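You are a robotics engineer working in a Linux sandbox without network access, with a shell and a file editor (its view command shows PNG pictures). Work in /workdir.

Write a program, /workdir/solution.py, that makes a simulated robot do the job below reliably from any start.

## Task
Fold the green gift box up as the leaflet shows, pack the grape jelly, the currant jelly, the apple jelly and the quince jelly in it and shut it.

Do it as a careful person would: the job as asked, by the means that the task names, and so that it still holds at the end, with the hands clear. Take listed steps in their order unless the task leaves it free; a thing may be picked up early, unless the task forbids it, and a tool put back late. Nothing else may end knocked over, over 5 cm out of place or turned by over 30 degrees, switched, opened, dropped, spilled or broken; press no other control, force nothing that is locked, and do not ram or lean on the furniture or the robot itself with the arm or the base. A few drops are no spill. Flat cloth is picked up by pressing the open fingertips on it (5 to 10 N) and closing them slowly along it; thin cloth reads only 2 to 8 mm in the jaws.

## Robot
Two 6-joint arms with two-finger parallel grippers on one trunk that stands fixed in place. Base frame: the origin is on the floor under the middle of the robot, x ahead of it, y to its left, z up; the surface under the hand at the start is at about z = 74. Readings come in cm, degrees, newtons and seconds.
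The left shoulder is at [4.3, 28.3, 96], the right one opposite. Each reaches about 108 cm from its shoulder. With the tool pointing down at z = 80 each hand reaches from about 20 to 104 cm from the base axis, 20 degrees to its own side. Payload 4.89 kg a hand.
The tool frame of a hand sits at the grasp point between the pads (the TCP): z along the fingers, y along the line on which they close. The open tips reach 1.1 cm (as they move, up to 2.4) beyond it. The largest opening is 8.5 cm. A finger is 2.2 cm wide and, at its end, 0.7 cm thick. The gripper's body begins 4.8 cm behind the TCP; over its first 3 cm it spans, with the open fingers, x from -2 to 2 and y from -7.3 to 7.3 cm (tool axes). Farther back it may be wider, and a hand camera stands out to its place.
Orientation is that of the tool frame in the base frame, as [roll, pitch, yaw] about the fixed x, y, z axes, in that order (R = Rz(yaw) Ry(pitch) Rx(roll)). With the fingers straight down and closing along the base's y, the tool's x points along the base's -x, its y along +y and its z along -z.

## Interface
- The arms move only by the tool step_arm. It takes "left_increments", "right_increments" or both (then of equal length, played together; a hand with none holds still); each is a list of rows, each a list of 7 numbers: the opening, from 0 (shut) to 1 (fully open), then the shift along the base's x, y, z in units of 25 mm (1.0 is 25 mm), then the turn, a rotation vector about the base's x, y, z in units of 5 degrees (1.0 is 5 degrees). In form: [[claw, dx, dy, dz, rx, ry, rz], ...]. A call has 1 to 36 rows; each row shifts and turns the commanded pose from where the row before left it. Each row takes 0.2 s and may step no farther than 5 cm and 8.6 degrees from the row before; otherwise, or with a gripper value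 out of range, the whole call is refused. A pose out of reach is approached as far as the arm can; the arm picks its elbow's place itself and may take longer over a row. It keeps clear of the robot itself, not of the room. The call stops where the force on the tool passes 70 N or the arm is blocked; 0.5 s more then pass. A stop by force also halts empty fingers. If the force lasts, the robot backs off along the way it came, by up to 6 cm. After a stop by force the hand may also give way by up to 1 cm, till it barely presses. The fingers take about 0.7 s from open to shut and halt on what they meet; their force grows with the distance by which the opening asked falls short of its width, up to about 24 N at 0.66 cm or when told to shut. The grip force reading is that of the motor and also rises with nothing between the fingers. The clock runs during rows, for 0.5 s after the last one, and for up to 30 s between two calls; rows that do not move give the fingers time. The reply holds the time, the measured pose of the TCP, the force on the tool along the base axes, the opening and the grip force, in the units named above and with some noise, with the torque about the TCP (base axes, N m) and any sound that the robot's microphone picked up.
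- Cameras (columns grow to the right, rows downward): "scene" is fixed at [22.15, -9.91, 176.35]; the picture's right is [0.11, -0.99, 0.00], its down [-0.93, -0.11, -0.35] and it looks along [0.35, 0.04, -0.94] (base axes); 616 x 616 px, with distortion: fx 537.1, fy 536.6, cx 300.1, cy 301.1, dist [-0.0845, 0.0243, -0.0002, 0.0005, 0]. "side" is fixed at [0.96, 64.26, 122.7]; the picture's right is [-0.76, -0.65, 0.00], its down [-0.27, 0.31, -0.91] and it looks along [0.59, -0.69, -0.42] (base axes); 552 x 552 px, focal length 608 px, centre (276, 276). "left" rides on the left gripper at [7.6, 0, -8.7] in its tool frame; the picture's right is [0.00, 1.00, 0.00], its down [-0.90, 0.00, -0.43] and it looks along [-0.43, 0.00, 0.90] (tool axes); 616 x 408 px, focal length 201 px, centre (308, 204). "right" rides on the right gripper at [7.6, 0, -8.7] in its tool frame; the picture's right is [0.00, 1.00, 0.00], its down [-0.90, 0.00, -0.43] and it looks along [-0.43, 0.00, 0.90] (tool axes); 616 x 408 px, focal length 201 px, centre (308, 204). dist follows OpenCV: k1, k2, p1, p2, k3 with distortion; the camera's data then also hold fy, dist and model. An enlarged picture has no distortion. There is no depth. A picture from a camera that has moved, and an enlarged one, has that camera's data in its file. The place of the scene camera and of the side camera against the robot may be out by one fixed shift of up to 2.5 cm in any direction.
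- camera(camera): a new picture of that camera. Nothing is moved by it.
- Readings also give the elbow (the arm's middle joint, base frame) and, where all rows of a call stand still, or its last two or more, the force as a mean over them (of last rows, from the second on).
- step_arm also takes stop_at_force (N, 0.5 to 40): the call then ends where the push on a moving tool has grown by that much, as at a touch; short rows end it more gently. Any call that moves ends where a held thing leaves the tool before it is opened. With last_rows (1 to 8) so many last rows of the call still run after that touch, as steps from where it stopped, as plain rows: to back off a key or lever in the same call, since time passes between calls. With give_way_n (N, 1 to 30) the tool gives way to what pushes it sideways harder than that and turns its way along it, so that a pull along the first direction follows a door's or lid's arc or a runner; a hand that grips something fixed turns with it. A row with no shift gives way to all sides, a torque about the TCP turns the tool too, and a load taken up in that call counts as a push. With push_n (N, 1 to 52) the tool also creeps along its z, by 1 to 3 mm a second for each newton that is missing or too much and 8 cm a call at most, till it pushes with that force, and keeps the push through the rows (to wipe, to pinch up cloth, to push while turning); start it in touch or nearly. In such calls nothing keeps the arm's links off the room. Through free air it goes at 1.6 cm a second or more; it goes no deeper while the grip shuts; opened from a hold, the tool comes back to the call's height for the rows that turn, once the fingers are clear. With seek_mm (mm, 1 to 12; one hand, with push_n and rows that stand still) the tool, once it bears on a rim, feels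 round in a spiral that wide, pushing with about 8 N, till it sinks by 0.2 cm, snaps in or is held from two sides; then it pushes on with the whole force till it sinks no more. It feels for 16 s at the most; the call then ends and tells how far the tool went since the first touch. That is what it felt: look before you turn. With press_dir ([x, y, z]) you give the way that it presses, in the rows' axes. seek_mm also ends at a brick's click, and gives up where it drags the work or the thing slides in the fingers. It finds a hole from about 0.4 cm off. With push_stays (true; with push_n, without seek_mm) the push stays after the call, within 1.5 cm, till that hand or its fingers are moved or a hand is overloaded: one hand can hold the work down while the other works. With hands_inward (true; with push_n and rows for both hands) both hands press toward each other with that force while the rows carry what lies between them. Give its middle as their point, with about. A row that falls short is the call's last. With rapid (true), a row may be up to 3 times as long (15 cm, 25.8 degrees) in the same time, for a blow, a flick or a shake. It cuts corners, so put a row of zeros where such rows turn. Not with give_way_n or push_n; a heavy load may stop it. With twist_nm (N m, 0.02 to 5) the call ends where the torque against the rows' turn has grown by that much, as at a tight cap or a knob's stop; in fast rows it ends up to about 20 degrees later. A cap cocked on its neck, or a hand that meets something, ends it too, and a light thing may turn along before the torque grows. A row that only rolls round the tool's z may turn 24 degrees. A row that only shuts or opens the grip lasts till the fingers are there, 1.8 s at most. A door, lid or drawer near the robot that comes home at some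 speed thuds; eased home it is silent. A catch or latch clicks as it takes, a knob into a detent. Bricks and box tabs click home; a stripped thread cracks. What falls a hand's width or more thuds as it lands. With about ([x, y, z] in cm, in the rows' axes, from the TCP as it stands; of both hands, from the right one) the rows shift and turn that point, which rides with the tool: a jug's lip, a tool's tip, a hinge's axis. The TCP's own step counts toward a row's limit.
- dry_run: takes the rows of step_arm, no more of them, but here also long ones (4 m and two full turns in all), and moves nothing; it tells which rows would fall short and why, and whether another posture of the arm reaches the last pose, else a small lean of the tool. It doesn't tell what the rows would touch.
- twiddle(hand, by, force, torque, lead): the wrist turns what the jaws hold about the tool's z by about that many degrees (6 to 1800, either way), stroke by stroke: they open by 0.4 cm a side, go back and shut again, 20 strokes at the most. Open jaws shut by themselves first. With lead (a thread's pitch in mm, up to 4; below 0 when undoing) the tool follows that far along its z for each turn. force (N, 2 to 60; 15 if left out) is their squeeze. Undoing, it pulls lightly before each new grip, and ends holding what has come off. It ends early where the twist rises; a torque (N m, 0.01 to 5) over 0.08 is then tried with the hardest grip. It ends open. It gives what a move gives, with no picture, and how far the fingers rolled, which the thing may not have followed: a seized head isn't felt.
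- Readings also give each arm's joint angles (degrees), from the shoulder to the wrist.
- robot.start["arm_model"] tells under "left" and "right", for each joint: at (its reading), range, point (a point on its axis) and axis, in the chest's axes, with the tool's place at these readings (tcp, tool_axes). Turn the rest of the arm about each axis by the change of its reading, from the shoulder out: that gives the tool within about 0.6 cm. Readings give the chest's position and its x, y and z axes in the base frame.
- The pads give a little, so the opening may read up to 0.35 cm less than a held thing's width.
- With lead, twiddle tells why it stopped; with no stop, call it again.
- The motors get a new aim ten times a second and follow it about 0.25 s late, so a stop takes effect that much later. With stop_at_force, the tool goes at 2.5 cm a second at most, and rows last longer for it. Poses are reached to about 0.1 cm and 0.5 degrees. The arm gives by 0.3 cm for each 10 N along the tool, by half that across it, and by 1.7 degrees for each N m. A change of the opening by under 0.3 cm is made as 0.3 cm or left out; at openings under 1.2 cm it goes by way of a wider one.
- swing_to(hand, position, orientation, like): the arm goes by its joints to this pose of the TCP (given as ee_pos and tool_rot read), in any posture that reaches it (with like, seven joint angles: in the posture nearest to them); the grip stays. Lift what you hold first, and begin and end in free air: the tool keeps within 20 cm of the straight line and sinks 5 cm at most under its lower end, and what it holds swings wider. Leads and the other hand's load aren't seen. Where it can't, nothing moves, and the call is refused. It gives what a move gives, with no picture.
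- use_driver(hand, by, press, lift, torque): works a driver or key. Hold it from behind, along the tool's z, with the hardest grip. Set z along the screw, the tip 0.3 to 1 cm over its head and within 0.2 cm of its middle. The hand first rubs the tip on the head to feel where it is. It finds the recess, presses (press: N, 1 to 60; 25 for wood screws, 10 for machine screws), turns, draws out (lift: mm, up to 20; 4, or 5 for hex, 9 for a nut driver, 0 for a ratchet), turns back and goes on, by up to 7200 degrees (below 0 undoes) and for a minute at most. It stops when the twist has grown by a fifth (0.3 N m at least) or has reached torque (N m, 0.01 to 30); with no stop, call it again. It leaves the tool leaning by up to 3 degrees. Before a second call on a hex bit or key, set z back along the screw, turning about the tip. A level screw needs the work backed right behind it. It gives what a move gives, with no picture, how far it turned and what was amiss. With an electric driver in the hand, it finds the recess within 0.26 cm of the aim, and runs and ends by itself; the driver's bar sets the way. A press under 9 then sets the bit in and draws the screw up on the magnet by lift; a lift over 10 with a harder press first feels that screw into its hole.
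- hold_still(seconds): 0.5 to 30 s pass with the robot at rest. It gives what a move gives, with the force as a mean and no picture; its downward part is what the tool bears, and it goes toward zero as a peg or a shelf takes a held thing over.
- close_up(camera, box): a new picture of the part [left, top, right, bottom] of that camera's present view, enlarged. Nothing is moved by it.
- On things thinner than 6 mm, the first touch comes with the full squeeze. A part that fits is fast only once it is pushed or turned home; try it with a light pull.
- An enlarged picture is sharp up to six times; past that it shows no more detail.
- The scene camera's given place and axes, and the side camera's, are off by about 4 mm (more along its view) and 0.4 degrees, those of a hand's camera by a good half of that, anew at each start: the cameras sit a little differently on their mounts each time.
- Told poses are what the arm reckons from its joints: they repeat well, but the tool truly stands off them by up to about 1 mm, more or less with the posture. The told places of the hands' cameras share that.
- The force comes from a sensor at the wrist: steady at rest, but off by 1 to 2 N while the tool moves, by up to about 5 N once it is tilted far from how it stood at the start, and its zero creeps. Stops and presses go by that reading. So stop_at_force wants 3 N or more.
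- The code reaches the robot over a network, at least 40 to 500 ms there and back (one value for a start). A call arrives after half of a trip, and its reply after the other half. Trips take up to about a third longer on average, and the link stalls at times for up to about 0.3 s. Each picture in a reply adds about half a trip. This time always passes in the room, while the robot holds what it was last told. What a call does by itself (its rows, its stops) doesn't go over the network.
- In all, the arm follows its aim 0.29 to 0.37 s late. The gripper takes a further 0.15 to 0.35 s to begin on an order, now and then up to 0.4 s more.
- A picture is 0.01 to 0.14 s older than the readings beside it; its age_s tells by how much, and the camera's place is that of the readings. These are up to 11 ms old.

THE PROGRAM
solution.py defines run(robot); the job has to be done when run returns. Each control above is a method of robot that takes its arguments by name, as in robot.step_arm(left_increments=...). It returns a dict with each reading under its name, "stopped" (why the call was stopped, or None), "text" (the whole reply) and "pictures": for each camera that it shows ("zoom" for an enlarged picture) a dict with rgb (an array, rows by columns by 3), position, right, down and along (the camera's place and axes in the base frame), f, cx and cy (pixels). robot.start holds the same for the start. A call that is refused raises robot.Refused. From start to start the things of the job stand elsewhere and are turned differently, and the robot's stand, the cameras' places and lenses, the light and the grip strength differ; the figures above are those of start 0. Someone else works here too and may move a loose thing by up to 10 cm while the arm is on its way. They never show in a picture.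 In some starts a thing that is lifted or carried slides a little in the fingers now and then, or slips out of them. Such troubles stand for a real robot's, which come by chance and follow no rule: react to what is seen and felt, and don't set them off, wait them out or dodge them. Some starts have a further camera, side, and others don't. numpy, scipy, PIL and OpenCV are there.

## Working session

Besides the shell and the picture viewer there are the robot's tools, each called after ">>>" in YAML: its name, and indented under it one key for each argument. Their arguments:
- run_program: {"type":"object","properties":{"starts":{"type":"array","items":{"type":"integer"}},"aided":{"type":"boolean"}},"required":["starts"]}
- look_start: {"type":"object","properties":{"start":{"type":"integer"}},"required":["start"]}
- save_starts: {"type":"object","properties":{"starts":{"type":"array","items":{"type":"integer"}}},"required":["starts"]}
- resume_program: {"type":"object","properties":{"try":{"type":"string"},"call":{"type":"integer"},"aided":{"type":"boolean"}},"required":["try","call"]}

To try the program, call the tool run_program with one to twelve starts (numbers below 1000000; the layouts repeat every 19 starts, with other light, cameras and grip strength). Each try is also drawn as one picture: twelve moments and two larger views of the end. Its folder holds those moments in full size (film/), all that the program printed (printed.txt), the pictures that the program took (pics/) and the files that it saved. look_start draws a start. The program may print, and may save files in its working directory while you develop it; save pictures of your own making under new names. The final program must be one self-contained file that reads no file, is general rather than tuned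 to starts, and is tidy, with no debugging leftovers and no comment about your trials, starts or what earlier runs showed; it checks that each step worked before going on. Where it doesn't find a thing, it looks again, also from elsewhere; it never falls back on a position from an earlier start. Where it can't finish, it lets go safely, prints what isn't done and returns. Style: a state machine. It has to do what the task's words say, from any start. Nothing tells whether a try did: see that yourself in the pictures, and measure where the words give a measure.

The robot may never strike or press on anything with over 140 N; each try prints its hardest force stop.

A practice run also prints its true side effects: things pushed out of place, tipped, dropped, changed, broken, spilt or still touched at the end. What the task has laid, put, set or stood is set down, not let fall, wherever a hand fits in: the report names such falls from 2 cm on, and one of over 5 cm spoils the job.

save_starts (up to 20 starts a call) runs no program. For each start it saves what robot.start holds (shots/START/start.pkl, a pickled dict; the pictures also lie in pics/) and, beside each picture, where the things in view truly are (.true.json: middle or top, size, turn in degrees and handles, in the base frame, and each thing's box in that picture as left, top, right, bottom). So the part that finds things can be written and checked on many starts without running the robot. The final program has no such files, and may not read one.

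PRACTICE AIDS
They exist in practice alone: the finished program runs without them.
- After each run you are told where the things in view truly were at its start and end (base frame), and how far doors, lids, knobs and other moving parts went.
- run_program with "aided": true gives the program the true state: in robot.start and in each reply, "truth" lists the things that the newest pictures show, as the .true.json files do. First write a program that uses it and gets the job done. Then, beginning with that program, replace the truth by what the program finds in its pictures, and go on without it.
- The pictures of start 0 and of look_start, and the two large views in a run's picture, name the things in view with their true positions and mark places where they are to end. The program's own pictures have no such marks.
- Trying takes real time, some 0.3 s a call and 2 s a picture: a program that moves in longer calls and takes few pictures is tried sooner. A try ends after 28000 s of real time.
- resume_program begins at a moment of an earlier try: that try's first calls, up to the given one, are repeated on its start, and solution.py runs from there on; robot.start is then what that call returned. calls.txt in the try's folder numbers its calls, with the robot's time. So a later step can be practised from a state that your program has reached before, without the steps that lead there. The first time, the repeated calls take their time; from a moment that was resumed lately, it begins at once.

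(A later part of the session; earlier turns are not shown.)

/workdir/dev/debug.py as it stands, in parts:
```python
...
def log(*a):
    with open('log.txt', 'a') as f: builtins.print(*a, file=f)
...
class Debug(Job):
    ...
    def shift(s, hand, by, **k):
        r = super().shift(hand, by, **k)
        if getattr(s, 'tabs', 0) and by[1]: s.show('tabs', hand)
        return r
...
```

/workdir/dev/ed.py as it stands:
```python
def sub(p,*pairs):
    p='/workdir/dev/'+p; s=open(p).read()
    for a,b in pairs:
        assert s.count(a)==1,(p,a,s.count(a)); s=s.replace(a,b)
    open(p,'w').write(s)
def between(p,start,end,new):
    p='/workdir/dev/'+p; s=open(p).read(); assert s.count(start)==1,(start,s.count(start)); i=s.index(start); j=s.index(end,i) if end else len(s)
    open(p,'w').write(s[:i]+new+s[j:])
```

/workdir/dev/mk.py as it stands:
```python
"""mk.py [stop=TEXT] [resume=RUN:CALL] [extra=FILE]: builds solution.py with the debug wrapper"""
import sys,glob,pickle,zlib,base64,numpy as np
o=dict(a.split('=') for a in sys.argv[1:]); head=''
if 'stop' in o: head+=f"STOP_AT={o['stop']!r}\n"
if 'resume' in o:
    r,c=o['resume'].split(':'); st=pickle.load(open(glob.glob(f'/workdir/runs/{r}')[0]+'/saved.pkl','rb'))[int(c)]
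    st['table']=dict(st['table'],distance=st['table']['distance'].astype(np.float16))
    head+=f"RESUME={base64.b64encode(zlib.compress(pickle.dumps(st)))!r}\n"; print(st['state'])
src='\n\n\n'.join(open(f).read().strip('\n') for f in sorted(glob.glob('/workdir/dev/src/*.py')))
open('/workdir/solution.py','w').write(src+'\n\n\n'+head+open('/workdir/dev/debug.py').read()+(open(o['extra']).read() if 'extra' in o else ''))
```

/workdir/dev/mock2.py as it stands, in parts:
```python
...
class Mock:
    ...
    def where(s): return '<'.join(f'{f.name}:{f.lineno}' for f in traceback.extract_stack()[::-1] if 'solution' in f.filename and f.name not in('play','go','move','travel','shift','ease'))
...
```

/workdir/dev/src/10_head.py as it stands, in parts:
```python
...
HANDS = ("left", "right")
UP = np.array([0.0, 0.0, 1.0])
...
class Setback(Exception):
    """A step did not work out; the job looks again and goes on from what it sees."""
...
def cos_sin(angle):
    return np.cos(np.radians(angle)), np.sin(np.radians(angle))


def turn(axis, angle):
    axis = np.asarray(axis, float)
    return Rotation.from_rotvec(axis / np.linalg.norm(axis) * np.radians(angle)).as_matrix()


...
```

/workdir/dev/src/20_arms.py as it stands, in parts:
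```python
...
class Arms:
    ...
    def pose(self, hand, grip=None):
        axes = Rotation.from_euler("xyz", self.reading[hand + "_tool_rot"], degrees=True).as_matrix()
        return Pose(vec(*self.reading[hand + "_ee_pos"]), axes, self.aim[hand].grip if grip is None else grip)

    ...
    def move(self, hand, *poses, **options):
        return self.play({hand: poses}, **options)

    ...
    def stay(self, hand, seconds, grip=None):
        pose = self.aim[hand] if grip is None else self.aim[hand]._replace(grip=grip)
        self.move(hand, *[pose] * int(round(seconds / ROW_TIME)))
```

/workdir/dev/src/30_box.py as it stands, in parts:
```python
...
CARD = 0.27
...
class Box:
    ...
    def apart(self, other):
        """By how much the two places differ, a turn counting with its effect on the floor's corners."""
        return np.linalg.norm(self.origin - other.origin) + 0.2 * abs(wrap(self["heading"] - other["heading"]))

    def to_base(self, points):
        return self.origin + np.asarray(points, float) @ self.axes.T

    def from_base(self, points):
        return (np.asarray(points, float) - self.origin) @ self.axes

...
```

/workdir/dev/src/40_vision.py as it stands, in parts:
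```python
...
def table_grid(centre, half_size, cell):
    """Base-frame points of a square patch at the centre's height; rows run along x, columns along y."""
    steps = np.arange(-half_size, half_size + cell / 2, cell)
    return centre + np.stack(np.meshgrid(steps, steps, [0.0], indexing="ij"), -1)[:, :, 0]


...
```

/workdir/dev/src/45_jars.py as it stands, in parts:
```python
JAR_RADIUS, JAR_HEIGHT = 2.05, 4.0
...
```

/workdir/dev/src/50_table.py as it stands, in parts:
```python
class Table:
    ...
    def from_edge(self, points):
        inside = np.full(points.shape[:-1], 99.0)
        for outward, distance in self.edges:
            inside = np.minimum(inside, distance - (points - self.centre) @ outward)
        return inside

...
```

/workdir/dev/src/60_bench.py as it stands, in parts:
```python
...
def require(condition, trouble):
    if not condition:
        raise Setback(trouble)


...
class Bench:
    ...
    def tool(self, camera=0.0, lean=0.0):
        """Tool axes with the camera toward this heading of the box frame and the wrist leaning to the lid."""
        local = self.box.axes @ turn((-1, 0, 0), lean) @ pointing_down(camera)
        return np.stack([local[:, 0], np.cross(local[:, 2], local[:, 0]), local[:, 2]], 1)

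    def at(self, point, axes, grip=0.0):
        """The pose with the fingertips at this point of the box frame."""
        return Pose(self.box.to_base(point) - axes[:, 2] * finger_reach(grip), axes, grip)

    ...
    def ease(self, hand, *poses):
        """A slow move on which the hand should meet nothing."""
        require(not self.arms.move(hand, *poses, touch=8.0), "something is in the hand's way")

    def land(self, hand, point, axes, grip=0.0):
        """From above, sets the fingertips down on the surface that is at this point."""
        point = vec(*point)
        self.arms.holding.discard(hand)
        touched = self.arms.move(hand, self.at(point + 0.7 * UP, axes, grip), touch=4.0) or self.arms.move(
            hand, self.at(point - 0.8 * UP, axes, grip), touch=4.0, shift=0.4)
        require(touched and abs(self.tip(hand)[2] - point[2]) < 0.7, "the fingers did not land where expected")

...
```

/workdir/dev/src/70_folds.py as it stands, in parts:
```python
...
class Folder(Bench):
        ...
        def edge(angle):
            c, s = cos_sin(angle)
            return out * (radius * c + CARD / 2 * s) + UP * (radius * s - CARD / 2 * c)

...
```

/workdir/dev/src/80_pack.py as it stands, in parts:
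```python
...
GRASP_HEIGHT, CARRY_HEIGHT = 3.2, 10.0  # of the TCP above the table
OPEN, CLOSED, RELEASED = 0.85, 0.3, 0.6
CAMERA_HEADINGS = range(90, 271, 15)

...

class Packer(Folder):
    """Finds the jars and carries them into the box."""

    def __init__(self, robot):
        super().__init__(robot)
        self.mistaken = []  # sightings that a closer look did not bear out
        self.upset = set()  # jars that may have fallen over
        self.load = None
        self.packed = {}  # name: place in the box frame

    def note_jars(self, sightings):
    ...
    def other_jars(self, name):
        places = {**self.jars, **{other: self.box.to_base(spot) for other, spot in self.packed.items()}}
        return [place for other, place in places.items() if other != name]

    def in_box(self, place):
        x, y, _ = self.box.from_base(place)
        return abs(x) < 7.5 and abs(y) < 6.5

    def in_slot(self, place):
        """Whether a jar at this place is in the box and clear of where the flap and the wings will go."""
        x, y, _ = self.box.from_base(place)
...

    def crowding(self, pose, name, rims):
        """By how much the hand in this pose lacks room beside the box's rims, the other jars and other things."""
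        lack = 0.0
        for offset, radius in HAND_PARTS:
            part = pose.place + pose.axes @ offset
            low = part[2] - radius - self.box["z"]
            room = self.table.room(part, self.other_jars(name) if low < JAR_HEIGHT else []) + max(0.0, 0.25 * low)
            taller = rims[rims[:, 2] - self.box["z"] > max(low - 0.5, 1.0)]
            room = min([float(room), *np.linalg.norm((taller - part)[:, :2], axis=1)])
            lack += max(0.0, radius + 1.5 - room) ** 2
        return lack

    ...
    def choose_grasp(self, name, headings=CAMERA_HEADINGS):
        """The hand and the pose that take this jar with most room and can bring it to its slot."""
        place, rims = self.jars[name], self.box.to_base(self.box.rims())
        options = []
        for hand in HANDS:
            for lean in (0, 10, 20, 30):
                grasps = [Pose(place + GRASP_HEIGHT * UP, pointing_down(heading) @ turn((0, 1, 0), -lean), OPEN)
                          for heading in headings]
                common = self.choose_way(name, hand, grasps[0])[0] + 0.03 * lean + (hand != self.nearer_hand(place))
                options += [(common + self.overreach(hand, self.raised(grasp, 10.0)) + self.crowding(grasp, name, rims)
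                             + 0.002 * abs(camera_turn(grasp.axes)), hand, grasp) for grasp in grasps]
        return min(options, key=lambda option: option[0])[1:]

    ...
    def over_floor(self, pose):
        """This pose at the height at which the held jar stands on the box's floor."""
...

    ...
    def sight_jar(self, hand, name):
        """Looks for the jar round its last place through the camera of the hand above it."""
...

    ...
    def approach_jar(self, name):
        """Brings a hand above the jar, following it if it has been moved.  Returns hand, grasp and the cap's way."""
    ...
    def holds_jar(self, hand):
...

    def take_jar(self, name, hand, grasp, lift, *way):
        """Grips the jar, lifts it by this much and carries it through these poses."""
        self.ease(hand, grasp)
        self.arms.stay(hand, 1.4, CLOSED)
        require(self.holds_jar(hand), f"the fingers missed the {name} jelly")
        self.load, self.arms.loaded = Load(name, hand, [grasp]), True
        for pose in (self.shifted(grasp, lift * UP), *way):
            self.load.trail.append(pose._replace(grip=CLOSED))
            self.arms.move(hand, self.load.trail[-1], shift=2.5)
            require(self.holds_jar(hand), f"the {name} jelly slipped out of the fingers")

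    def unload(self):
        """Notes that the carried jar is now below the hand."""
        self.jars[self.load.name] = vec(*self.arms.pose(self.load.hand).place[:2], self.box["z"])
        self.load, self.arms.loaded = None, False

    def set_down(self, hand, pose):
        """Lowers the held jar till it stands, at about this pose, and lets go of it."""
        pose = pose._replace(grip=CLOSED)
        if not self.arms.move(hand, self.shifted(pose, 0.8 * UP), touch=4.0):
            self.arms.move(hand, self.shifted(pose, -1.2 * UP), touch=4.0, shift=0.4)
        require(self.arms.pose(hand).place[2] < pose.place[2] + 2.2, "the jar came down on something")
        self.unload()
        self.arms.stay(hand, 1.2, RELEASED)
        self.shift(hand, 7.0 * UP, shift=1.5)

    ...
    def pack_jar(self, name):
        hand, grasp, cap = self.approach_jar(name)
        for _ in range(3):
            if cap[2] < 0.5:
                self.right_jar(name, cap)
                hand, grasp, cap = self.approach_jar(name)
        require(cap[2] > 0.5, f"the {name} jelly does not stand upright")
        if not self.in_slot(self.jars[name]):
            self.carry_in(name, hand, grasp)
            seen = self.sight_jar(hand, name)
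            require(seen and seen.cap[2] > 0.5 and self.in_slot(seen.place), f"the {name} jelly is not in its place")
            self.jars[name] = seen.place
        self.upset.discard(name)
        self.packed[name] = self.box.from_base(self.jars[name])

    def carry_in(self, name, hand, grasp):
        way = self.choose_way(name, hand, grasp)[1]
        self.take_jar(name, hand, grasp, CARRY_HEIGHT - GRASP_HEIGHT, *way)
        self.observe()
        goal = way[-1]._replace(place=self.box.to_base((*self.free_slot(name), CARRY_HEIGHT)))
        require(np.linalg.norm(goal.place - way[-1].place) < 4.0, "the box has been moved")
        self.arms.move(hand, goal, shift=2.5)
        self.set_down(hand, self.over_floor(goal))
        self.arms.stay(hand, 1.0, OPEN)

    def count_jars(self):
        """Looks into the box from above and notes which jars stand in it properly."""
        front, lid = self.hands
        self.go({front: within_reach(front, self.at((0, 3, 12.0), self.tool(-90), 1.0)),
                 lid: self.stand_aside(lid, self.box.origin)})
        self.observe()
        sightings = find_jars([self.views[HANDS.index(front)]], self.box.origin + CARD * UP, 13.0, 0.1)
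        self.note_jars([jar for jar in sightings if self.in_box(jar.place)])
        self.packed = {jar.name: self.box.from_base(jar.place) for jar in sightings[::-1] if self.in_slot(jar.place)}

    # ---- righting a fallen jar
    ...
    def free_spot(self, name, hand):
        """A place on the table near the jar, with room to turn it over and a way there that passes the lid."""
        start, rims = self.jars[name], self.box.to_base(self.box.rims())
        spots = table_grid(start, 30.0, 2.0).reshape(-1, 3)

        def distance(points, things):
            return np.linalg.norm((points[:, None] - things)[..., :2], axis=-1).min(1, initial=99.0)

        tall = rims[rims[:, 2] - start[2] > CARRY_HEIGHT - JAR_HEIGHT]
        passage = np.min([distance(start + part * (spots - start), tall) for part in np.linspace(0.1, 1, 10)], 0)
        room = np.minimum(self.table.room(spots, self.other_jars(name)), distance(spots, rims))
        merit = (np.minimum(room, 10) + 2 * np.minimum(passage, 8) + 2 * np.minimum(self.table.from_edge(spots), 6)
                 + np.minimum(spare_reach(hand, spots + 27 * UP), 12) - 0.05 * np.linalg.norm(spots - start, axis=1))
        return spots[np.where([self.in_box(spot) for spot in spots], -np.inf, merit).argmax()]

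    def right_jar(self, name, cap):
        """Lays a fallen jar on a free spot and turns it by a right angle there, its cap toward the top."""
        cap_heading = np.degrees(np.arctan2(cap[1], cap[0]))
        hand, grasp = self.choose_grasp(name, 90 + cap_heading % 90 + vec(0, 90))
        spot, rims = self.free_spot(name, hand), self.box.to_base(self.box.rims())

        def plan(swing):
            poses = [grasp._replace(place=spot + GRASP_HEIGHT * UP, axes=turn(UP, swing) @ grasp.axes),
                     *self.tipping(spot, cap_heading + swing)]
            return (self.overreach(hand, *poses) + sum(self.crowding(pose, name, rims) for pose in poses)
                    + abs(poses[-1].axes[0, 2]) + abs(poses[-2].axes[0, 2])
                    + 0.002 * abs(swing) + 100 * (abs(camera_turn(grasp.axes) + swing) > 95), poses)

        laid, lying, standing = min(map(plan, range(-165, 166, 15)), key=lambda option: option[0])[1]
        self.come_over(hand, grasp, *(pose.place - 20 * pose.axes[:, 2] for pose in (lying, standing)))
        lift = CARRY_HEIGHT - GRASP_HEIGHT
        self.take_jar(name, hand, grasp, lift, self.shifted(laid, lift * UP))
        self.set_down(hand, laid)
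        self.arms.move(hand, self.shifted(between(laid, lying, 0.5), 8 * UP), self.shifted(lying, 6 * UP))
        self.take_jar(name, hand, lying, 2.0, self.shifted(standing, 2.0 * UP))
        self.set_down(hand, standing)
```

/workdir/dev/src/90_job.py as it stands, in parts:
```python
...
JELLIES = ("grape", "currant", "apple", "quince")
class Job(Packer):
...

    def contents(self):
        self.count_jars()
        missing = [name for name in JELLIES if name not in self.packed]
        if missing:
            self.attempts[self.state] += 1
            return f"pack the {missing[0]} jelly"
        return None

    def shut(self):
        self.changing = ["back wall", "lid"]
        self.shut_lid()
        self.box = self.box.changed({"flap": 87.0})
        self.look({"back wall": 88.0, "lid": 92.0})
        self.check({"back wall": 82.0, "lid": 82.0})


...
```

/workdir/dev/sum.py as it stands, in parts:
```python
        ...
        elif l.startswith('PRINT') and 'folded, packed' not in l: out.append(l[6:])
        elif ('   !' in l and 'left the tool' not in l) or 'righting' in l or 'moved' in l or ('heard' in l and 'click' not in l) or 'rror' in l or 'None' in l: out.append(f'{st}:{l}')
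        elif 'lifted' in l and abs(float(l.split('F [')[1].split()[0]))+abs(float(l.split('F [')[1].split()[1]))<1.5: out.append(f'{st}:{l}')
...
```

>>> run_program:
  starts: [88,79,80,84]
  aided: true

```text
start 88: the program ran to its end; ended at 433 s after 192 calls; force stops 0; side effects: none; picture: runs/039_start88/film.png
truly, at the start (base frame, cm): green gift box middle [74.2, -6.1, 74.1], turned 8.0 degrees; grape jelly middle [81.2, 25.9, 76.0], turned -105.0 degrees; green gift box inside top [74.2, -6.0, 74.3], turned 8.0 degrees; currant jelly middle [68.2, -37.3, 76.0], turned -137.0 degrees; apple jelly middle [88.8, 22.6, 76.0], turned -45.0 degrees; quince jelly middle [87.4, -46.5, 76.0], turned -60.0 degrees; green gift box lid flap middle [70.2, 22.0, 74.1], turned to 0.0 degrees (shut 90.0, open 0.0); green gift box lid middle [71.5, 13.1, 74.1], turned to 0.0 degrees (shut 90.0, open 0.0); green gift box left lid wing middle [61.4, 12.0, 74.1], turned to 0.0 degrees (shut 90.0, open 0.0); green gift box right lid wing middle [81.5, 14.8, 74.1], turned to 0.0 degrees (shut 90.0, open 0.0); yellow round brick middle [74.5, -55.7, 75.2], turned -86.0 degrees; black two-by-four brick middle [68.3, -57.2, 75.2], turned 93.0 degrees; green gift box back wall middle [72.8, 3.8, 74.1], turned to -0.0 degrees (shut 90.0, open 0.0); green gift box left back ear middle [61.7, 2.1, 74.1], turned to 0.0 degrees (shut 90.0, open 0.0); green gift box inner wall middle [76.4, -21.7, 74.1], turned to -0.0 degrees (shut 90.0, open 0.0); red two-by-four building plate middle [81.3, -57.0, 74.5], turned -90.0 degrees
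truly, at the end (base frame, cm): green gift box middle [74.2, -6.1, 74.1], turned 8.0 degrees; grape jelly middle [77.3, -2.5, 76.3], turned 42.0 degrees; green gift box inside top [74.2, -6.0, 74.3], turned 8.0 degrees; currant jelly middle [78.0, -7.7, 76.3], turned 34.0 degrees; apple jelly middle [70.4, -2.9, 76.3], turned 135.0 degrees; quince jelly middle [71.2, -8.6, 76.3], turned 33.0 degrees; green gift box lid flap middle [70.2, 22.0, 74.1], turned to 0.0 degrees (shut 90.0, open 0.0); green gift box lid middle [71.5, 13.1, 74.2], turned to -0.0 degrees (shut 90.0, open 0.0); green gift box left lid wing middle [61.4, 12.0, 74.2], turned to -0.0 degrees (shut 90.0, open 0.0); green gift box right lid wing middle [81.5, 14.8, 74.2], turned to 0.0 degrees (shut 90.0, open 0.0); green gift box inner wall middle [76.4, -21.7, 74.2], turned to 0.0 degrees (shut 90.0, open 0.0); green gift box wall top middle [76.0, -18.9, 74.2], turned to 0.0 degrees (shut 90.0, open 0.0); green gift box left front ear middle [64.5, -17.6, 74.2], turned to 0.0 degrees (shut 90.0, open 0.0); green gift box back wall middle [72.8, 3.8, 74.1], turned to 0.0 degrees (shut 90.0, open 0.0); green gift box front wall middle [75.6, -16.0, 74.2], turned to 0.0 degrees (shut 90.0, open 0.0); yellow round brick middle [74.5, -55.7, 75.2], turned -86.0 degrees
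truly, parts that move: green gift box lid flap turns from 90 (shut) to 0 (open) degrees: 0 at the start, 0 to 0 on the way, 0 at the end; green gift box lid turns from 90 (shut) to 0 (open) degrees: 0 at the start, 0 to 0 on the way, -0 at the end; green gift box left lid wing turns from 90 (shut) to 0 (open) degrees: 0 at the start, 0 to 0 on the way, -0 at the end; green gift box right lid wing turns from 90 (shut) to 0 (open) degrees: 0 at the start, 0 to 0 on the way, 0 at the end; green gift box back wall turns from 90 (shut) to 0 (open) degrees: -0 at the start, -0 to -0 on the way, 0 at the end; green gift box left back ear turns from 90 (shut) to 0 (open) degrees: 0 at the start, 0 to 0 on the way, 0 at the end; green gift box inner wall turns from 90 (shut) to 0 (open) degrees: -0 at the start, -0 to -0 on the way, 0 at the end; green gift box left front ear turns from 90 (shut) to 0 (open) degrees: -0 at the start, -0 to -0 on the way, 0 at the end
pack the grape jelly: dropped on purpose
pack the currant jelly: dropped on purpose
pack the apple jelly: dropped on purpose
pack the quince jelly: dropped on purpose
The box is folded, packed and shut.

start 79: the program ran to its end; ended at 339 s after 167 calls; force stops 0; side effects: jelly apple was dropped, not set down; apple jelly was let fall 7 cm into its place; picture: runs/039_start79/film.png
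truly, at the start (base frame, cm): green gift box middle [74.0, 2.8, 74.1], turned 161.0 degrees; grape jelly middle [62.5, 32.4, 76.0], turned 108.0 degrees; green gift box inside top [73.9, 2.6, 74.3], turned 161.0 degrees; currant jelly middle [60.5, -33.2, 76.0], turned 119.0 degrees; apple jelly middle [79.5, 31.0, 76.0], turned 160.0 degrees; quince jelly middle [77.5, -28.0, 76.0], turned -57.0 degrees; green gift box lid flap middle [64.9, -24.2, 74.1], turned to 0.0 degrees (shut 90.0, open 0.0); green gift box left lid wing middle [77.3, -19.2, 74.1], turned to 0.0 degrees (shut 90.0, open 0.0); green gift box lid middle [67.8, -15.6, 74.1], turned to 0.0 degrees (shut 90.0, open 0.0); green gift box right lid wing middle [58.1, -12.7, 74.1], turned to 0.0 degrees (shut 90.0, open 0.0); green gift box back wall middle [70.8, -6.7, 74.1], turned to -0.0 degrees (shut 90.0, open 0.0); green gift box left back ear middle [81.4, -10.2, 74.1], turned to 0.0 degrees (shut 90.0, open 0.0); green gift box right front ear middle [66.6, 15.8, 74.1], turned to -0.0 degrees (shut 90.0, open 0.0); green gift box right side middle [63.4, 6.4, 74.1], turned to -0.0 degrees (shut 90.0, open 0.0); yellow round brick middle [59.5, -50.7, 75.2], turned -86.0 degrees; red two-by-four building plate middle [66.3, -52.0, 74.5], turned -90.0 degrees
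truly, at the end (base frame, cm): green gift box middle [74.0, 2.8, 74.1], turned 161.0 degrees; grape jelly middle [78.1, 3.5, 76.3], turned -117.0 degrees; green gift box inside top [73.9, 2.6, 74.3], turned 161.0 degrees; currant jelly middle [76.2, -1.4, 76.3], turned -150.0 degrees; apple jelly middle [73.9, 3.3, 76.3], turned -2.0 degrees; quince jelly middle [77.5, -28.0, 76.0], turned -57.0 degrees; green gift box lid flap middle [64.9, -24.2, 74.1], turned to 0.0 degrees (shut 90.0, open 0.0); green gift box left lid wing middle [77.3, -19.2, 74.2], turned to 0.0 degrees (shut 90.0, open 0.0); green gift box lid middle [67.8, -15.6, 74.2], turned to -0.0 degrees (shut 90.0, open 0.0); green gift box right front ear middle [66.6, 15.8, 74.2], turned to -0.0 degrees (shut 90.0, open 0.0); green gift box inner wall middle [79.0, 17.7, 74.2], turned to -0.0 degrees (shut 90.0, open 0.0); green gift box right lid wing middle [58.1, -12.7, 74.2], turned to -0.0 degrees (shut 90.0, open 0.0); green gift box wall top middle [78.1, 15.0, 74.2], turned to -0.0 degrees (shut 90.0, open 0.0); green gift box back wall middle [70.8, -6.7, 74.2], turned to 0.0 degrees (shut 90.0, open 0.0); green gift box left back ear middle [81.4, -10.2, 74.2], turned to 0.0 degrees (shut 90.0, open 0.0); green gift box front wall middle [77.2, 12.2, 74.1], turned to 0.0 degrees (shut 90.0, open 0.0)
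truly, parts that move: green gift box lid flap turns from 90 (shut) to 0 (open) degrees: 0 at the start, 0 to 0 on the way, 0 at the end; green gift box left lid wing turns from 90 (shut) to 0 (open) degrees: 0 at the start, 0 to 0 on the way, 0 at the end; green gift box lid turns from 90 (shut) to 0 (open) degrees: 0 at the start, 0 to 0 on the way, -0 at the end; green gift box right lid wing turns from 90 (shut) to 0 (open) degrees: 0 at the start, 0 to 0 on the way, -0 at the end; green gift box back wall turns from 90 (shut) to 0 (open) degrees: -0 at the start, -0 to -0 on the way, 0 at the end; green gift box left back ear turns from 90 (shut) to 0 (open) degrees: 0 at the start, 0 to 0 on the way, 0 at the end; green gift box right front ear turns from 90 (shut) to 0 (open) degrees: -0 at the start, -0 to -0 on the way, -0 at the end; green gift box right side turns from 90 (shut) to 0 (open) degrees: -0 at the start, -0 to -0 on the way, 0 at the end
pack the grape jelly: dropped on purpose
pack the currant jelly: dropped on purpose
pack the apple jelly: dropped on purpose
pack the apple jelly: something is in the hand's way
pack the apple jelly: something is in the hand's way
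pack the apple jelly: something is in the hand's way
pack the apple jelly: something is in the hand's way
pack the apple jelly: something is in the hand's way
Not done: pack the apple jelly, pack the quince jelly, check the contents

start 80: the program ran to its end; ended at 336 s after 176 calls; force stops 0; side effects: jelly quince was dropped, not set down; quince jelly was let fall 7 cm into its place; picture: runs/039_start80/film.png
truly, at the start (base frame, cm): green gift box middle [69.5, -13.5, 74.1], turned -11.0 degrees; grape jelly middle [61.7, 17.0, 76.0], turned 111.0 degrees; green gift box inside top [69.5, -13.3, 74.3], turned -11.0 degrees; currant jelly middle [76.5, -46.6, 76.0], turned -105.0 degrees; apple jelly middle [79.6, 21.9, 76.0], turned -89.0 degrees; quince jelly middle [84.6, -35.2, 76.0], turned 51.0 degrees; green gift box left lid wing middle [63.2, 7.8, 74.1], turned to 0.0 degrees (shut 90.0, open 0.0); green gift box inner wall middle [66.6, -28.9, 74.1], turned to -0.0 degrees (shut 90.0, open 0.0); green gift box wall top middle [67.1, -26.1, 74.1], turned to -0.0 degrees (shut 90.0, open 0.0); green gift box front wall middle [67.6, -23.3, 74.1], turned to -0.0 degrees (shut 90.0, open 0.0); green gift box left back ear middle [60.4, -1.6, 74.1], turned to 0.0 degrees (shut 90.0, open 0.0); yellow round brick middle [64.6, -55.6, 75.2], turned -86.0 degrees; green gift box left front ear middle [56.6, -21.2, 74.1], turned to -0.0 degrees (shut 90.0, open 0.0); black two-by-four brick middle [58.3, -57.1, 75.2], turned 93.0 degrees; green gift box lid flap middle [74.8, 14.4, 74.1], turned to 0.0 degrees (shut 90.0, open 0.0); green gift box lid middle [73.1, 5.6, 74.1], turned to 0.0 degrees (shut 90.0, open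 0.0)
truly, at the end (base frame, cm): green gift box middle [69.5, -13.5, 74.1], turned -11.0 degrees; grape jelly middle [73.6, -10.8, 76.3], turned -114.0 degrees; green gift box inside top [69.5, -13.3, 74.3], turned -11.0 degrees; currant jelly middle [72.6, -16.0, 76.3], turned -31.0 degrees; apple jelly middle [66.8, -9.5, 76.3], turned 67.0 degrees; quince jelly middle [67.0, -14.2, 76.3], turned -56.0 degrees; green gift box lid flap middle [74.8, 14.4, 74.2], turned to 0.0 degrees (shut 90.0, open 0.0); green gift box inner wall middle [66.6, -28.9, 74.2], turned to -0.0 degrees (shut 90.0, open 0.0); yellow round brick middle [64.6, -55.6, 75.2], turned -86.0 degrees; green gift box left lid wing middle [63.2, 7.8, 74.2], turned to 0.1 degrees (shut 90.0, open 0.0); green gift box lid middle [73.1, 5.6, 74.2], turned to -0.0 degrees (shut 90.0, open 0.0); red two-by-four building plate middle [71.3, -56.9, 74.5], turned -90.0 degrees; green gift box wall top middle [67.1, -26.1, 74.2], turned to -0.0 degrees (shut 90.0, open 0.0); black two-by-four brick middle [58.3, -57.1, 75.2], turned 93.0 degrees; green gift box front wall middle [67.6, -23.3, 74.2], turned to 0.0 degrees (shut 90.0, open 0.0); green gift box right front ear middle [78.6, -25.4, 74.2], turned to 0.0 degrees (shut 90.0, open 0.0)
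truly, parts that move: green gift box left lid wing turns from 90 (shut) to 0 (open) degrees: 0 at the start, 0 to 0.1 on the way, 0.1 at the end; green gift box inner wall turns from 90 (shut) to 0 (open) degrees: -0 at the start, -0 to -0 on the way, -0 at the end; green gift box wall top turns from 90 (shut) to 0 (open) degrees: -0 at the start, -0 to -0 on the way, -0 at the end; green gift box front wall turns from 90 (shut) to 0 (open) degrees: -0 at the start, -0 to -0 on the way, 0 at the end; green gift box left back ear turns from 90 (shut) to 0 (open) degrees: 0 at the start, 0 to 0 on the way, 0 at the end; green gift box left front ear turns from 90 (shut) to 0 (open) degrees: -0 at the start, -0 to -0 on the way, 0 at the end; green gift box lid flap turns from 90 (shut) to 0 (open) degrees: 0 at the start, 0 to 0 on the way, 0 at the end; green gift box lid turns from 90 (shut) to 0 (open) degrees: 0 at the start, 0 to 0 on the way, -0 at the end
pack the grape jelly: dropped on purpose
pack the currant jelly: the fingers missed the currant jelly
pack the apple jelly: dropped on purpose
pack the quince jelly: dropped on purpose
The box is folded, packed and shut.

start 84: the program ran to its end; ended at 424 s after 220 calls; force stops 0; side effects: jelly grape was dropped, not set down; grape jelly was let fall 6 cm into its place; picture: runs/039_start84/film.png
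truly, at the start (base frame, cm): green gift box middle [68.6, 10.6, 74.1], turned 157.0 degrees; grape jelly middle [69.8, 33.8, 76.0], turned 170.0 degrees; green gift box inside top [68.5, 10.4, 74.3], turned 157.0 degrees; currant jelly middle [69.2, -35.4, 76.0], turned 105.0 degrees; apple jelly middle [87.3, 27.2, 76.0], turned -77.0 degrees; quince jelly middle [76.2, -31.2, 76.0], turned 119.0 degrees; green gift box right front ear middle [62.1, 24.1, 74.1], turned to -0.0 degrees (shut 90.0, open 0.0); green gift box inner wall middle [74.7, 25.0, 74.1], turned to -0.0 degrees (shut 90.0, open 0.0); green gift box wall top middle [73.6, 22.4, 74.1], turned to -0.0 degrees (shut 90.0, open 0.0); green gift box right side middle [58.2, 14.9, 74.1], turned to -0.0 degrees (shut 90.0, open 0.0); green gift box front wall middle [72.5, 19.7, 74.1], turned to -0.0 degrees (shut 90.0, open 0.0); green gift box lid flap middle [57.5, -15.6, 74.1], turned to 0.0 degrees (shut 90.0, open 0.0); green gift box left lid wing middle [70.2, -11.6, 74.1], turned to 0.0 degrees (shut 90.0, open 0.0); green gift box lid middle [61.0, -7.4, 74.1], turned to 0.0 degrees (shut 90.0, open 0.0); green gift box right back ear middle [54.4, 5.8, 74.1], turned to 0.0 degrees (shut 90.0, open 0.0); green gift box left front ear middle [82.8, 15.4, 74.1], turned to -0.0 degrees (shut 90.0, open 0.0)
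truly, at the end (base frame, cm): green gift box middle [68.6, 10.6, 74.1], turned 157.0 degrees; grape jelly middle [72.7, 11.1, 76.3], turned -86.0 degrees; green gift box inside top [68.5, 10.4, 74.3], turned 157.0 degrees; currant jelly middle [69.6, 6.5, 76.3], turned -15.0 degrees; apple jelly middle [66.3, 13.7, 76.3], turned -60.0 degrees; quince jelly middle [64.1, 8.6, 76.3], turned -174.0 degrees; green gift box left lid wing middle [70.3, -11.5, 74.2], turned to 0.0 degrees (shut 90.0, open 0.0); green gift box lid flap middle [57.6, -15.6, 74.1], turned to 0.0 degrees (shut 90.0, open 0.0); green gift box lid middle [61.0, -7.3, 74.2], turned to -0.0 degrees (shut 90.0, open 0.0); green gift box inner wall middle [74.7, 25.1, 74.2], turned to -0.0 degrees (shut 90.0, open 0.0); green gift box right front ear middle [62.1, 24.1, 74.2], turned to 0.0 degrees (shut 90.0, open 0.0); green gift box wall top middle [73.6, 22.4, 74.2], turned to -0.0 degrees (shut 90.0, open 0.0); green gift box left back ear middle [75.1, -2.9, 74.2], turned to 0.0 degrees (shut 90.0, open 0.0); green gift box front wall middle [72.4, 19.8, 74.2], turned to 0.0 degrees (shut 90.0, open 0.0); green gift box back wall middle [64.7, 1.4, 74.2], turned to 0.0 degrees (shut 90.0, open 0.0); green gift box right lid wing middle [51.6, -3.7, 74.2], turned to -0.0 degrees (shut 90.0, open 0.0)
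truly, parts that move: green gift box right front ear turns from 90 (shut) to 0 (open) degrees: -0 at the start, -0 to -0 on the way, 0 at the end; green gift box inner wall turns from 90 (shut) to 0 (open) degrees: -0 at the start, -0 to -0 on the way, -0 at the end; green gift box wall top turns from 90 (shut) to 0 (open) degrees: -0 at the start, -0 to -0 on the way, -0 at the end; green gift box right side turns from 90 (shut) to 0 (open) degrees: -0 at the start, -0 to -0 on the way, 0 at the end; green gift box front wall turns from 90 (shut) to 0 (open) degrees: -0 at the start, -0 to -0 on the way, 0 at the end; green gift box lid flap turns from 90 (shut) to 0 (open) degrees: 0 at the start, 0 to 0 on the way, 0 at the end; green gift box left lid wing turns from 90 (shut) to 0 (open) degrees: 0 at the start, 0 to 0 on the way, 0 at the end; green gift box lid turns from 90 (shut) to 0 (open) degrees: 0 at the start, 0 to 0 on the way, -0 at the end
pack the grape jelly: dropped on purpose
pack the currant jelly: dropped on purpose
pack the apple jelly: dropped on purpose
pack the quince jelly: dropped on purpose
The box is folded, packed and shut.
```

```bash
cd /workdir && for s in 79 80 84 88; do echo "#$s"; grep -h "sight\|righting\|PRINT\|packed\|  z " runs/039_start$s/log.txt | sed 's/  */ /g; s/PRINT pack the//' | cut -c1-130 | awk '!/cap \[0. 0. 1.\]/ || !/, 0\)$/ {print; next} {printf "%s:%s ", substr($4,1,1), $(NF-4)}' | head -26; done
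```

```text
#79
 z 74.05 edges [(-46.4, array([-1., 0.])), (38.9, array([0., 1.]))] {'a': ([79.5, 31.0], 0.0), 'g': ([62.5, 32.5], 0.1), 'q': ([77
g:s0.82  grape jelly: dropped on purpose
 sight6 c29 left grape [68.3 29.5] cap [-1. 0. 0.] s0.77 ([68.5, 29.5, 76.1], 90)
 sight7 c31 left grape [68.3 29.5] cap [-1. 0. 0.] s0.78 ([68.5, 29.5, 76.1], 90)
 righting grape [-1. 0. 0.]
g:s0.81 g:s0.79 c:s0.82  currant jelly: dropped on purpose
c:s0.73 c:s0.76 c:s0.79 a:s0.85  apple jelly: dropped on purpose
 sight21 c117 left apple [74.4 3.1] cap [ 0. -1. 0.] s0.87 ([73.9, 3.3, 76.3], 90)
 sight22 c119 left apple [74. 3.2] cap [ 0. -1. 0.] s0.90 ([73.9, 3.3, 76.3], 90)
 righting apple [-0. -1. 0.]
 apple jelly: something is in the hand's way
 sight25 c130 left apple [74. 3.1] cap [ 0. -1. 0.] s0.88 ([73.9, 3.3, 76.3], 90)
 righting apple [-0. -1. 0.]
 apple jelly: something is in the hand's way
 sight28 c141 left apple [73.9 3.2] cap [ 0. -1. 0.] s0.89 ([73.9, 3.3, 76.3], 90)
 righting apple [-0. -1. 0.]
 apple jelly: something is in the hand's way
 sight31 c152 left apple [74. 3.1] cap [ 0. -1. 0.] s0.88 ([73.9, 3.3, 76.3], 90)
 righting apple [-0. -1. 0.]
 apple jelly: something is in the hand's way
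 sight34 c163 left apple [73.9 3.2] cap [ 0. -1. 0.] s0.88 ([73.9, 3.3, 76.3], 90)
 righting apple [-0. -1. 0.]
 apple jelly: something is in the hand's way
PRINT Not done: pack the apple jelly, pack the quince jelly, check the contents
#80
 z 73.99 edges [(-51.6, array([-1., 0.])), (33.9, array([0., 1.]))] {'a': ([79.8, 21.8], 0.2), 'g': ([61.8, 17.0], 0.0), 'q': ([84
g:s0.80  grape jelly: dropped on purpose
 sight6 c30 left grape [61.8 19. ] cap [-1. 0. 0.] s0.79 ([61.6, 18.9, 76.1], 90)
 sight7 c32 left grape [61.7 18.8] cap [-1. 0. 0.] s0.77 ([61.6, 18.9, 76.1], 90)
 righting grape [-1. 0. 0.]
g:s0.77 g:s0.78 c:s0.82  currant jelly: the fingers missed the currant jelly
c:s0.84 c:s0.82 c:s0.81 a:s0.79  apple jelly: dropped on purpose
 sight21 c114 left apple [63.8 29.1] cap [-0.9 0.3 0. ] s0.73 ([63.9, 29.2, 76.1], 90)
 sight22 c116 left apple [63.9 29.2] cap [-1. 0.2 0. ] s0.73 ([63.9, 29.2, 76.1], 90)
 righting apple [-0.98 0.17 0. ]
a:s0.80 a:s0.79 q:s0.90  quince jelly: dropped on purpose
q:s0.77 q:s0.81  packed {'q': [2.3, -1.1], 'g': [-3.5, 3.5], 'a': [3.3, 3.4], 'c': [-3.4, -1.9]}
PRINT The box is folded, packed and shut.
#84
 z 74.0 edges [(-51.3, array([-1. , 0.02])), (38.6, array([0., 1.]))] {'c': ([69.2, -35.5], 0.1), 'a': ([87.2, 27.2], 0.1), 'g': (
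g:s0.80  grape jelly: dropped on purpose
g:s0.69 g:s0.73 g:s0.75 c:s0.85  currant jelly: dropped on purpose
 sight13 c62 right currant [ 67.1 -36.6] cap [-1. 0.2 0. ] s0.64 ([67.3, -36.3, 76.1], 90)
 sight14 c64 right currant [ 67.2 -36.1] cap [-1. 0. 0.] s0.68 ([67.3, -36.3, 76.1], 90)
 righting currant [-1. 0. 0.]
c:s0.88 c:s0.84 c:s0.78 a:s0.80  apple jelly: dropped on purpose
 sight22 c117 left apple [85.2 29.7] cap [-1. 0.2 0. ] s0.84 ([85.3, 29.4, 76.1], 90)
 sight23 c119 left apple [85.1 29.6] cap [-0.9 0.3 0. ] s0.85 ([85.3, 29.4, 76.1], 90)
 righting apple [-0.94 0.34 0. ]
a:s0.83 a:s0.73 q:s0.92  quince jelly: dropped on purpose
 sight30 c172 left quince None ([82.8, -0.7, 76.1], 90)
 sight31 c180 right quince [82.9 -0.9] cap [0.3 0.9 0. ] s0.79 ([82.8, -0.7, 76.1], 90)
 righting quince [0.34 0.94 0. ]
q:s0.86 q:s0.81  packed {'g': [-3.6, -2.0], 'a': [3.2, -1.8], 'q': [3.2, 3.7], 'c': [-2.7, 3.4]}
PRINT The box is folded, packed and shut.
#88
 z 74.0 edges [(-61.7, array([-1., 0.])), (34.9, array([0.01, 1. ]))] {'a': ([89.0, 22.5], 0.2), 'g': ([81.2, 26.0], 0.1), 'q': ([
g:s0.79  grape jelly: dropped on purpose
g:s0.63 g:s0.73 g:s0.76 c:s0.81  currant jelly: dropped on purpose
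 sight13 c63 right currant [ 81. -36.3] cap [-1. -0.2 0. ] s0.77 ([80.9, -36.1, 76.1], 90)
 sight14 c65 right currant [ 81. -36.3] cap [-1. -0.2 0. ] s0.78 ([80.9, -36.1, 76.1], 90)
 righting currant [-0.98 -0.17 0. ]
c:s0.81 c:s0.76 a:s0.81  apple jelly: dropped on purpose
 sight21 c116 left apple [86.2 22.1] cap [-1. 0. 0.] s0.84 ([86.2, 22.0, 76.1], 90)
 sight22 c118 left apple [86.1 22. ] cap [-1. 0. 0.] s0.83 ([86.2, 22.0, 76.1], 90)
 righting apple [-1. 0. 0.]
a:s0.82 a:s0.76 q:s0.87  quince jelly: dropped on purpose
q:s0.84 q:s0.85 q:s0.79  packed {'g': [-3.6, 3.3], 'c': [-3.6, -1.9], 'a': [3.3, 3.8], 'q': [3.3, -2.0]}
PRINT The box is folded, packed and shut.
```

```bash
cd /workdir && grep -n "currant" runs/039_start80/log.txt | cut -c1-150 | head -6; python - <<'E'
import sys; sys.path.insert(0,'dev')
from ed import *
sub('src/80_pack.py',
('OPEN, CLOSED, RELEASED = 0.85, 0.3, 0.6\n','OPEN, SNUG, CLOSED, RELEASED = 0.85, 0.68, 0.3, 0.6\n'),
('''        options = []
        for hand in HANDS:''','''        options, grip = [], SNUG if self.in_box(place) else OPEN
        for hand in HANDS:'''),
('@ turn((0, 1, 0), -lean), OPEN)\n                          for','@ turn((0, 1, 0), -lean), grip)\n                          for'),
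('''    def crowding(self''','''    def room_at(self, spots, name):
        """How far these spots are from the box's raised panels, the other jars, other things and the table's edge."""
        rims = self.box.to_base(self.box.rims())
        walls = level_distance(spots, rims[rims[:, 2] - self.box["z"] > 1.0])
        return np.min([walls, self.table.room(spots, self.other_jars(name)), self.table.from_edge(spots) + 4], 0)

    def crowding(self'''),
('''        self.ease(hand, grasp)
        self.arms.stay(hand, 1.4, CLOSED)
''','''        if self.arms.move(hand, grasp, touch=8.0):
            self.nudge(name, hand)
            raise Setback(f"the fingers found no room beside the {name} jelly")
        self.arms.stay(hand, 1.4, CLOSED)
'''),
('''    def unload(self):''','''    def nudge(self, name, hand):
        """Draws a jar a little away from what hems it in, with the fingertips pressed on its top."""
        self.shift(hand, 6.0 * UP)
        seen = self.sight_jar(hand, name)
        if seen is None or np.linalg.norm(seen.place - self.jars[name]) > 1.0:
            return
        ways = np.array([(*cos_sin(angle), 0) for angle in range(0, 360, 15)])
        way = ways[sum(self.room_at(seen.place + length * ways, name) for length in (1.0, 2.5)).argmax()]
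        top = self.box.from_base(seen.place - 0.4 * way) + (JAR_HEIGHT + CARD / 2) * UP
        self.arms.move(hand, *[self.at(top + 3.0 * UP, self.tool())] * 5)
        self.land(hand, top, self.tool())
        self.shift(hand, 2.5 * way @ self.box.axes, shift=0.4)
        self.shift(hand, 4.0 * UP, shift=1.0)

    def unload(self):'''),
('''        require(self.arms.pose(hand).place[2] < pose''','''        require(self.holds_jar(hand), "the jar slipped out of the fingers")
        require(self.arms.pose(hand).place[2] < pose'''),
('''        for _ in range(3):
            if cap[2] < 0.5:
                self.right_jar(name, cap)
                hand, grasp, cap = self.approach_jar(name)
        require(cap[2] > 0.5, f"the {name} jelly does not stand upright")
        if not self.in_slot(self.jars[name]):
''','''        for _ in range(3):
            if cap[2] > 0.5:
                break
            self.right_jar(name, cap)
            hand, grasp, cap = self.approach_jar(name)
        require(cap[2] > 0.5, f"the {name} jelly does not stand upright")
        if name in self.upset or not self.in_slot(self.jars[name]):
'''),
('''        self.upset.discard(name)
        self.packed''','''        self.packed'''),
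('''        self.set_down(hand, self.over_floor(goal))
''','''        self.set_down(hand, self.over_floor(goal))
        self.upset.discard(name)
'''),
('self.upset = set()  # jars that may have fallen over','self.upset = set()  # jars that have fallen from the fingers and are yet to be set down properly'),
('''        spots = table_grid(start, 30.0, 2.0).reshape(-1, 3)

        def distance(points, things):
            return np.linalg.norm((points[:, None] - things)[..., :2], axis=-1).min(1, initial=99.0)

''','''        spots = np.array([spot for spot in table_grid(start, 30.0, 2.0).reshape(-1, 3) if not self.in_box(spot)])
'''),
('''        passage = np.min([distance(start + part * (spots - start), tall) for part in np.linspace(0.1, 1, 10)], 0)
        room = np.minimum(self.table.room(spots, self.other_jars(name)), distance(spots, rims))
        merit = (np.minimum(room, 10) + 2 * np.minimum(passage, 8) + 2 * np.minimum(self.table.from_edge(spots), 6)
''','''        passage = np.min([level_distance(start + part * (spots - start), tall) for part in np.linspace(0.1, 1, 10)], 0)
        merit = (np.minimum(self.room_at(spots, name), 10) + 2 * np.minimum(passage, 8)
'''),
('''        return spots[np.where([self.in_box(spot) for spot in spots], -np.inf, merit).argmax()]''','''        return spots[merit.argmax()]'''),
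('''

class Packer(''','''

def level_distance(points, things):
    """How far each point is from the nearest of these things, heights apart."""
    return np.linalg.norm((points[:, None] - things)[..., :2], axis=-1).min(1, initial=99.0)


class Packer('''),
('''        self.packed = {jar.name: self.box.from_base(jar.place) for jar in sightings[::-1] if self.in_slot(jar.place)}''',
'''        self.packed = {jar.name: self.box.from_base(jar.place) for jar in sightings[::-1]
                       if self.in_slot(jar.place) and jar.name not in self.upset}'''))
between('src/90_job.py','    def contents(self):','    def shut(self):','''    def contents(self):
        self.count_jars()
        for name in JELLIES:
            if name not in self.packed:
                self.pack_jar(name)

''')
sub('debug.py',("    def right_jar(","    def nudge(s, name, hand): log('  nudging', name); super().nudge(name, hand)\n    def right_jar("))
E
sed -i "s/or 'righting' in l or/or 'righting' in l or 'nudging' in l or/" dev/sum.py; python dev/t9.py | head -6; python dev/mk.py
```

```text
19:== pack the currant jelly call 67 t=125.2 real 139
20:  sight11 c69 right currant [ 76.4 -46.8] cap [0. 0. 1.] s0.82 ([76.5, -46.6, 76.0], 0)
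21:   moved 70 currant jelly [76.5, -46.6, 76.0] [70.4, -39.2, 76.0] 0
22:PRINT pack the currant jelly: the fingers missed the currant jelly
25:== pack the currant jelly call 78 t=145.2 real 158
26:  sight14 c80 right currant [ 70.4 -39.3] cap [0. 0. 1.] s0.84 ([70.4, -39.2, 76.0], 0)
  take left [1.  2.  3.2] cam-70 z[ 0.  0. -1.] -> [  1.7 -18.1  10. ] cam-55 z[ 0.  0. -1.]
  take left [  0.9 -18.6   2.6] cam35 z[-0.7 -0.5 -0.5] -> [  2.2 -17.8   5. ] cam35 z[ 0.4  0.3 -0.9]
0.2673988342285156
  take right [12.  20.   3.2] cam10 z[ 0.2  0.  -1. ] -> [14.8 31.8 10. ] cam40 z[ 0.1  0.1 -1. ]
  take right [15.1 31.4  3. ] cam-50 z[ 0.3 -0.4 -0.9] -> [14.2 32.7  4.6] cam-50 z[-0.6  0.7 -0.5]
0.3257448673248291
```

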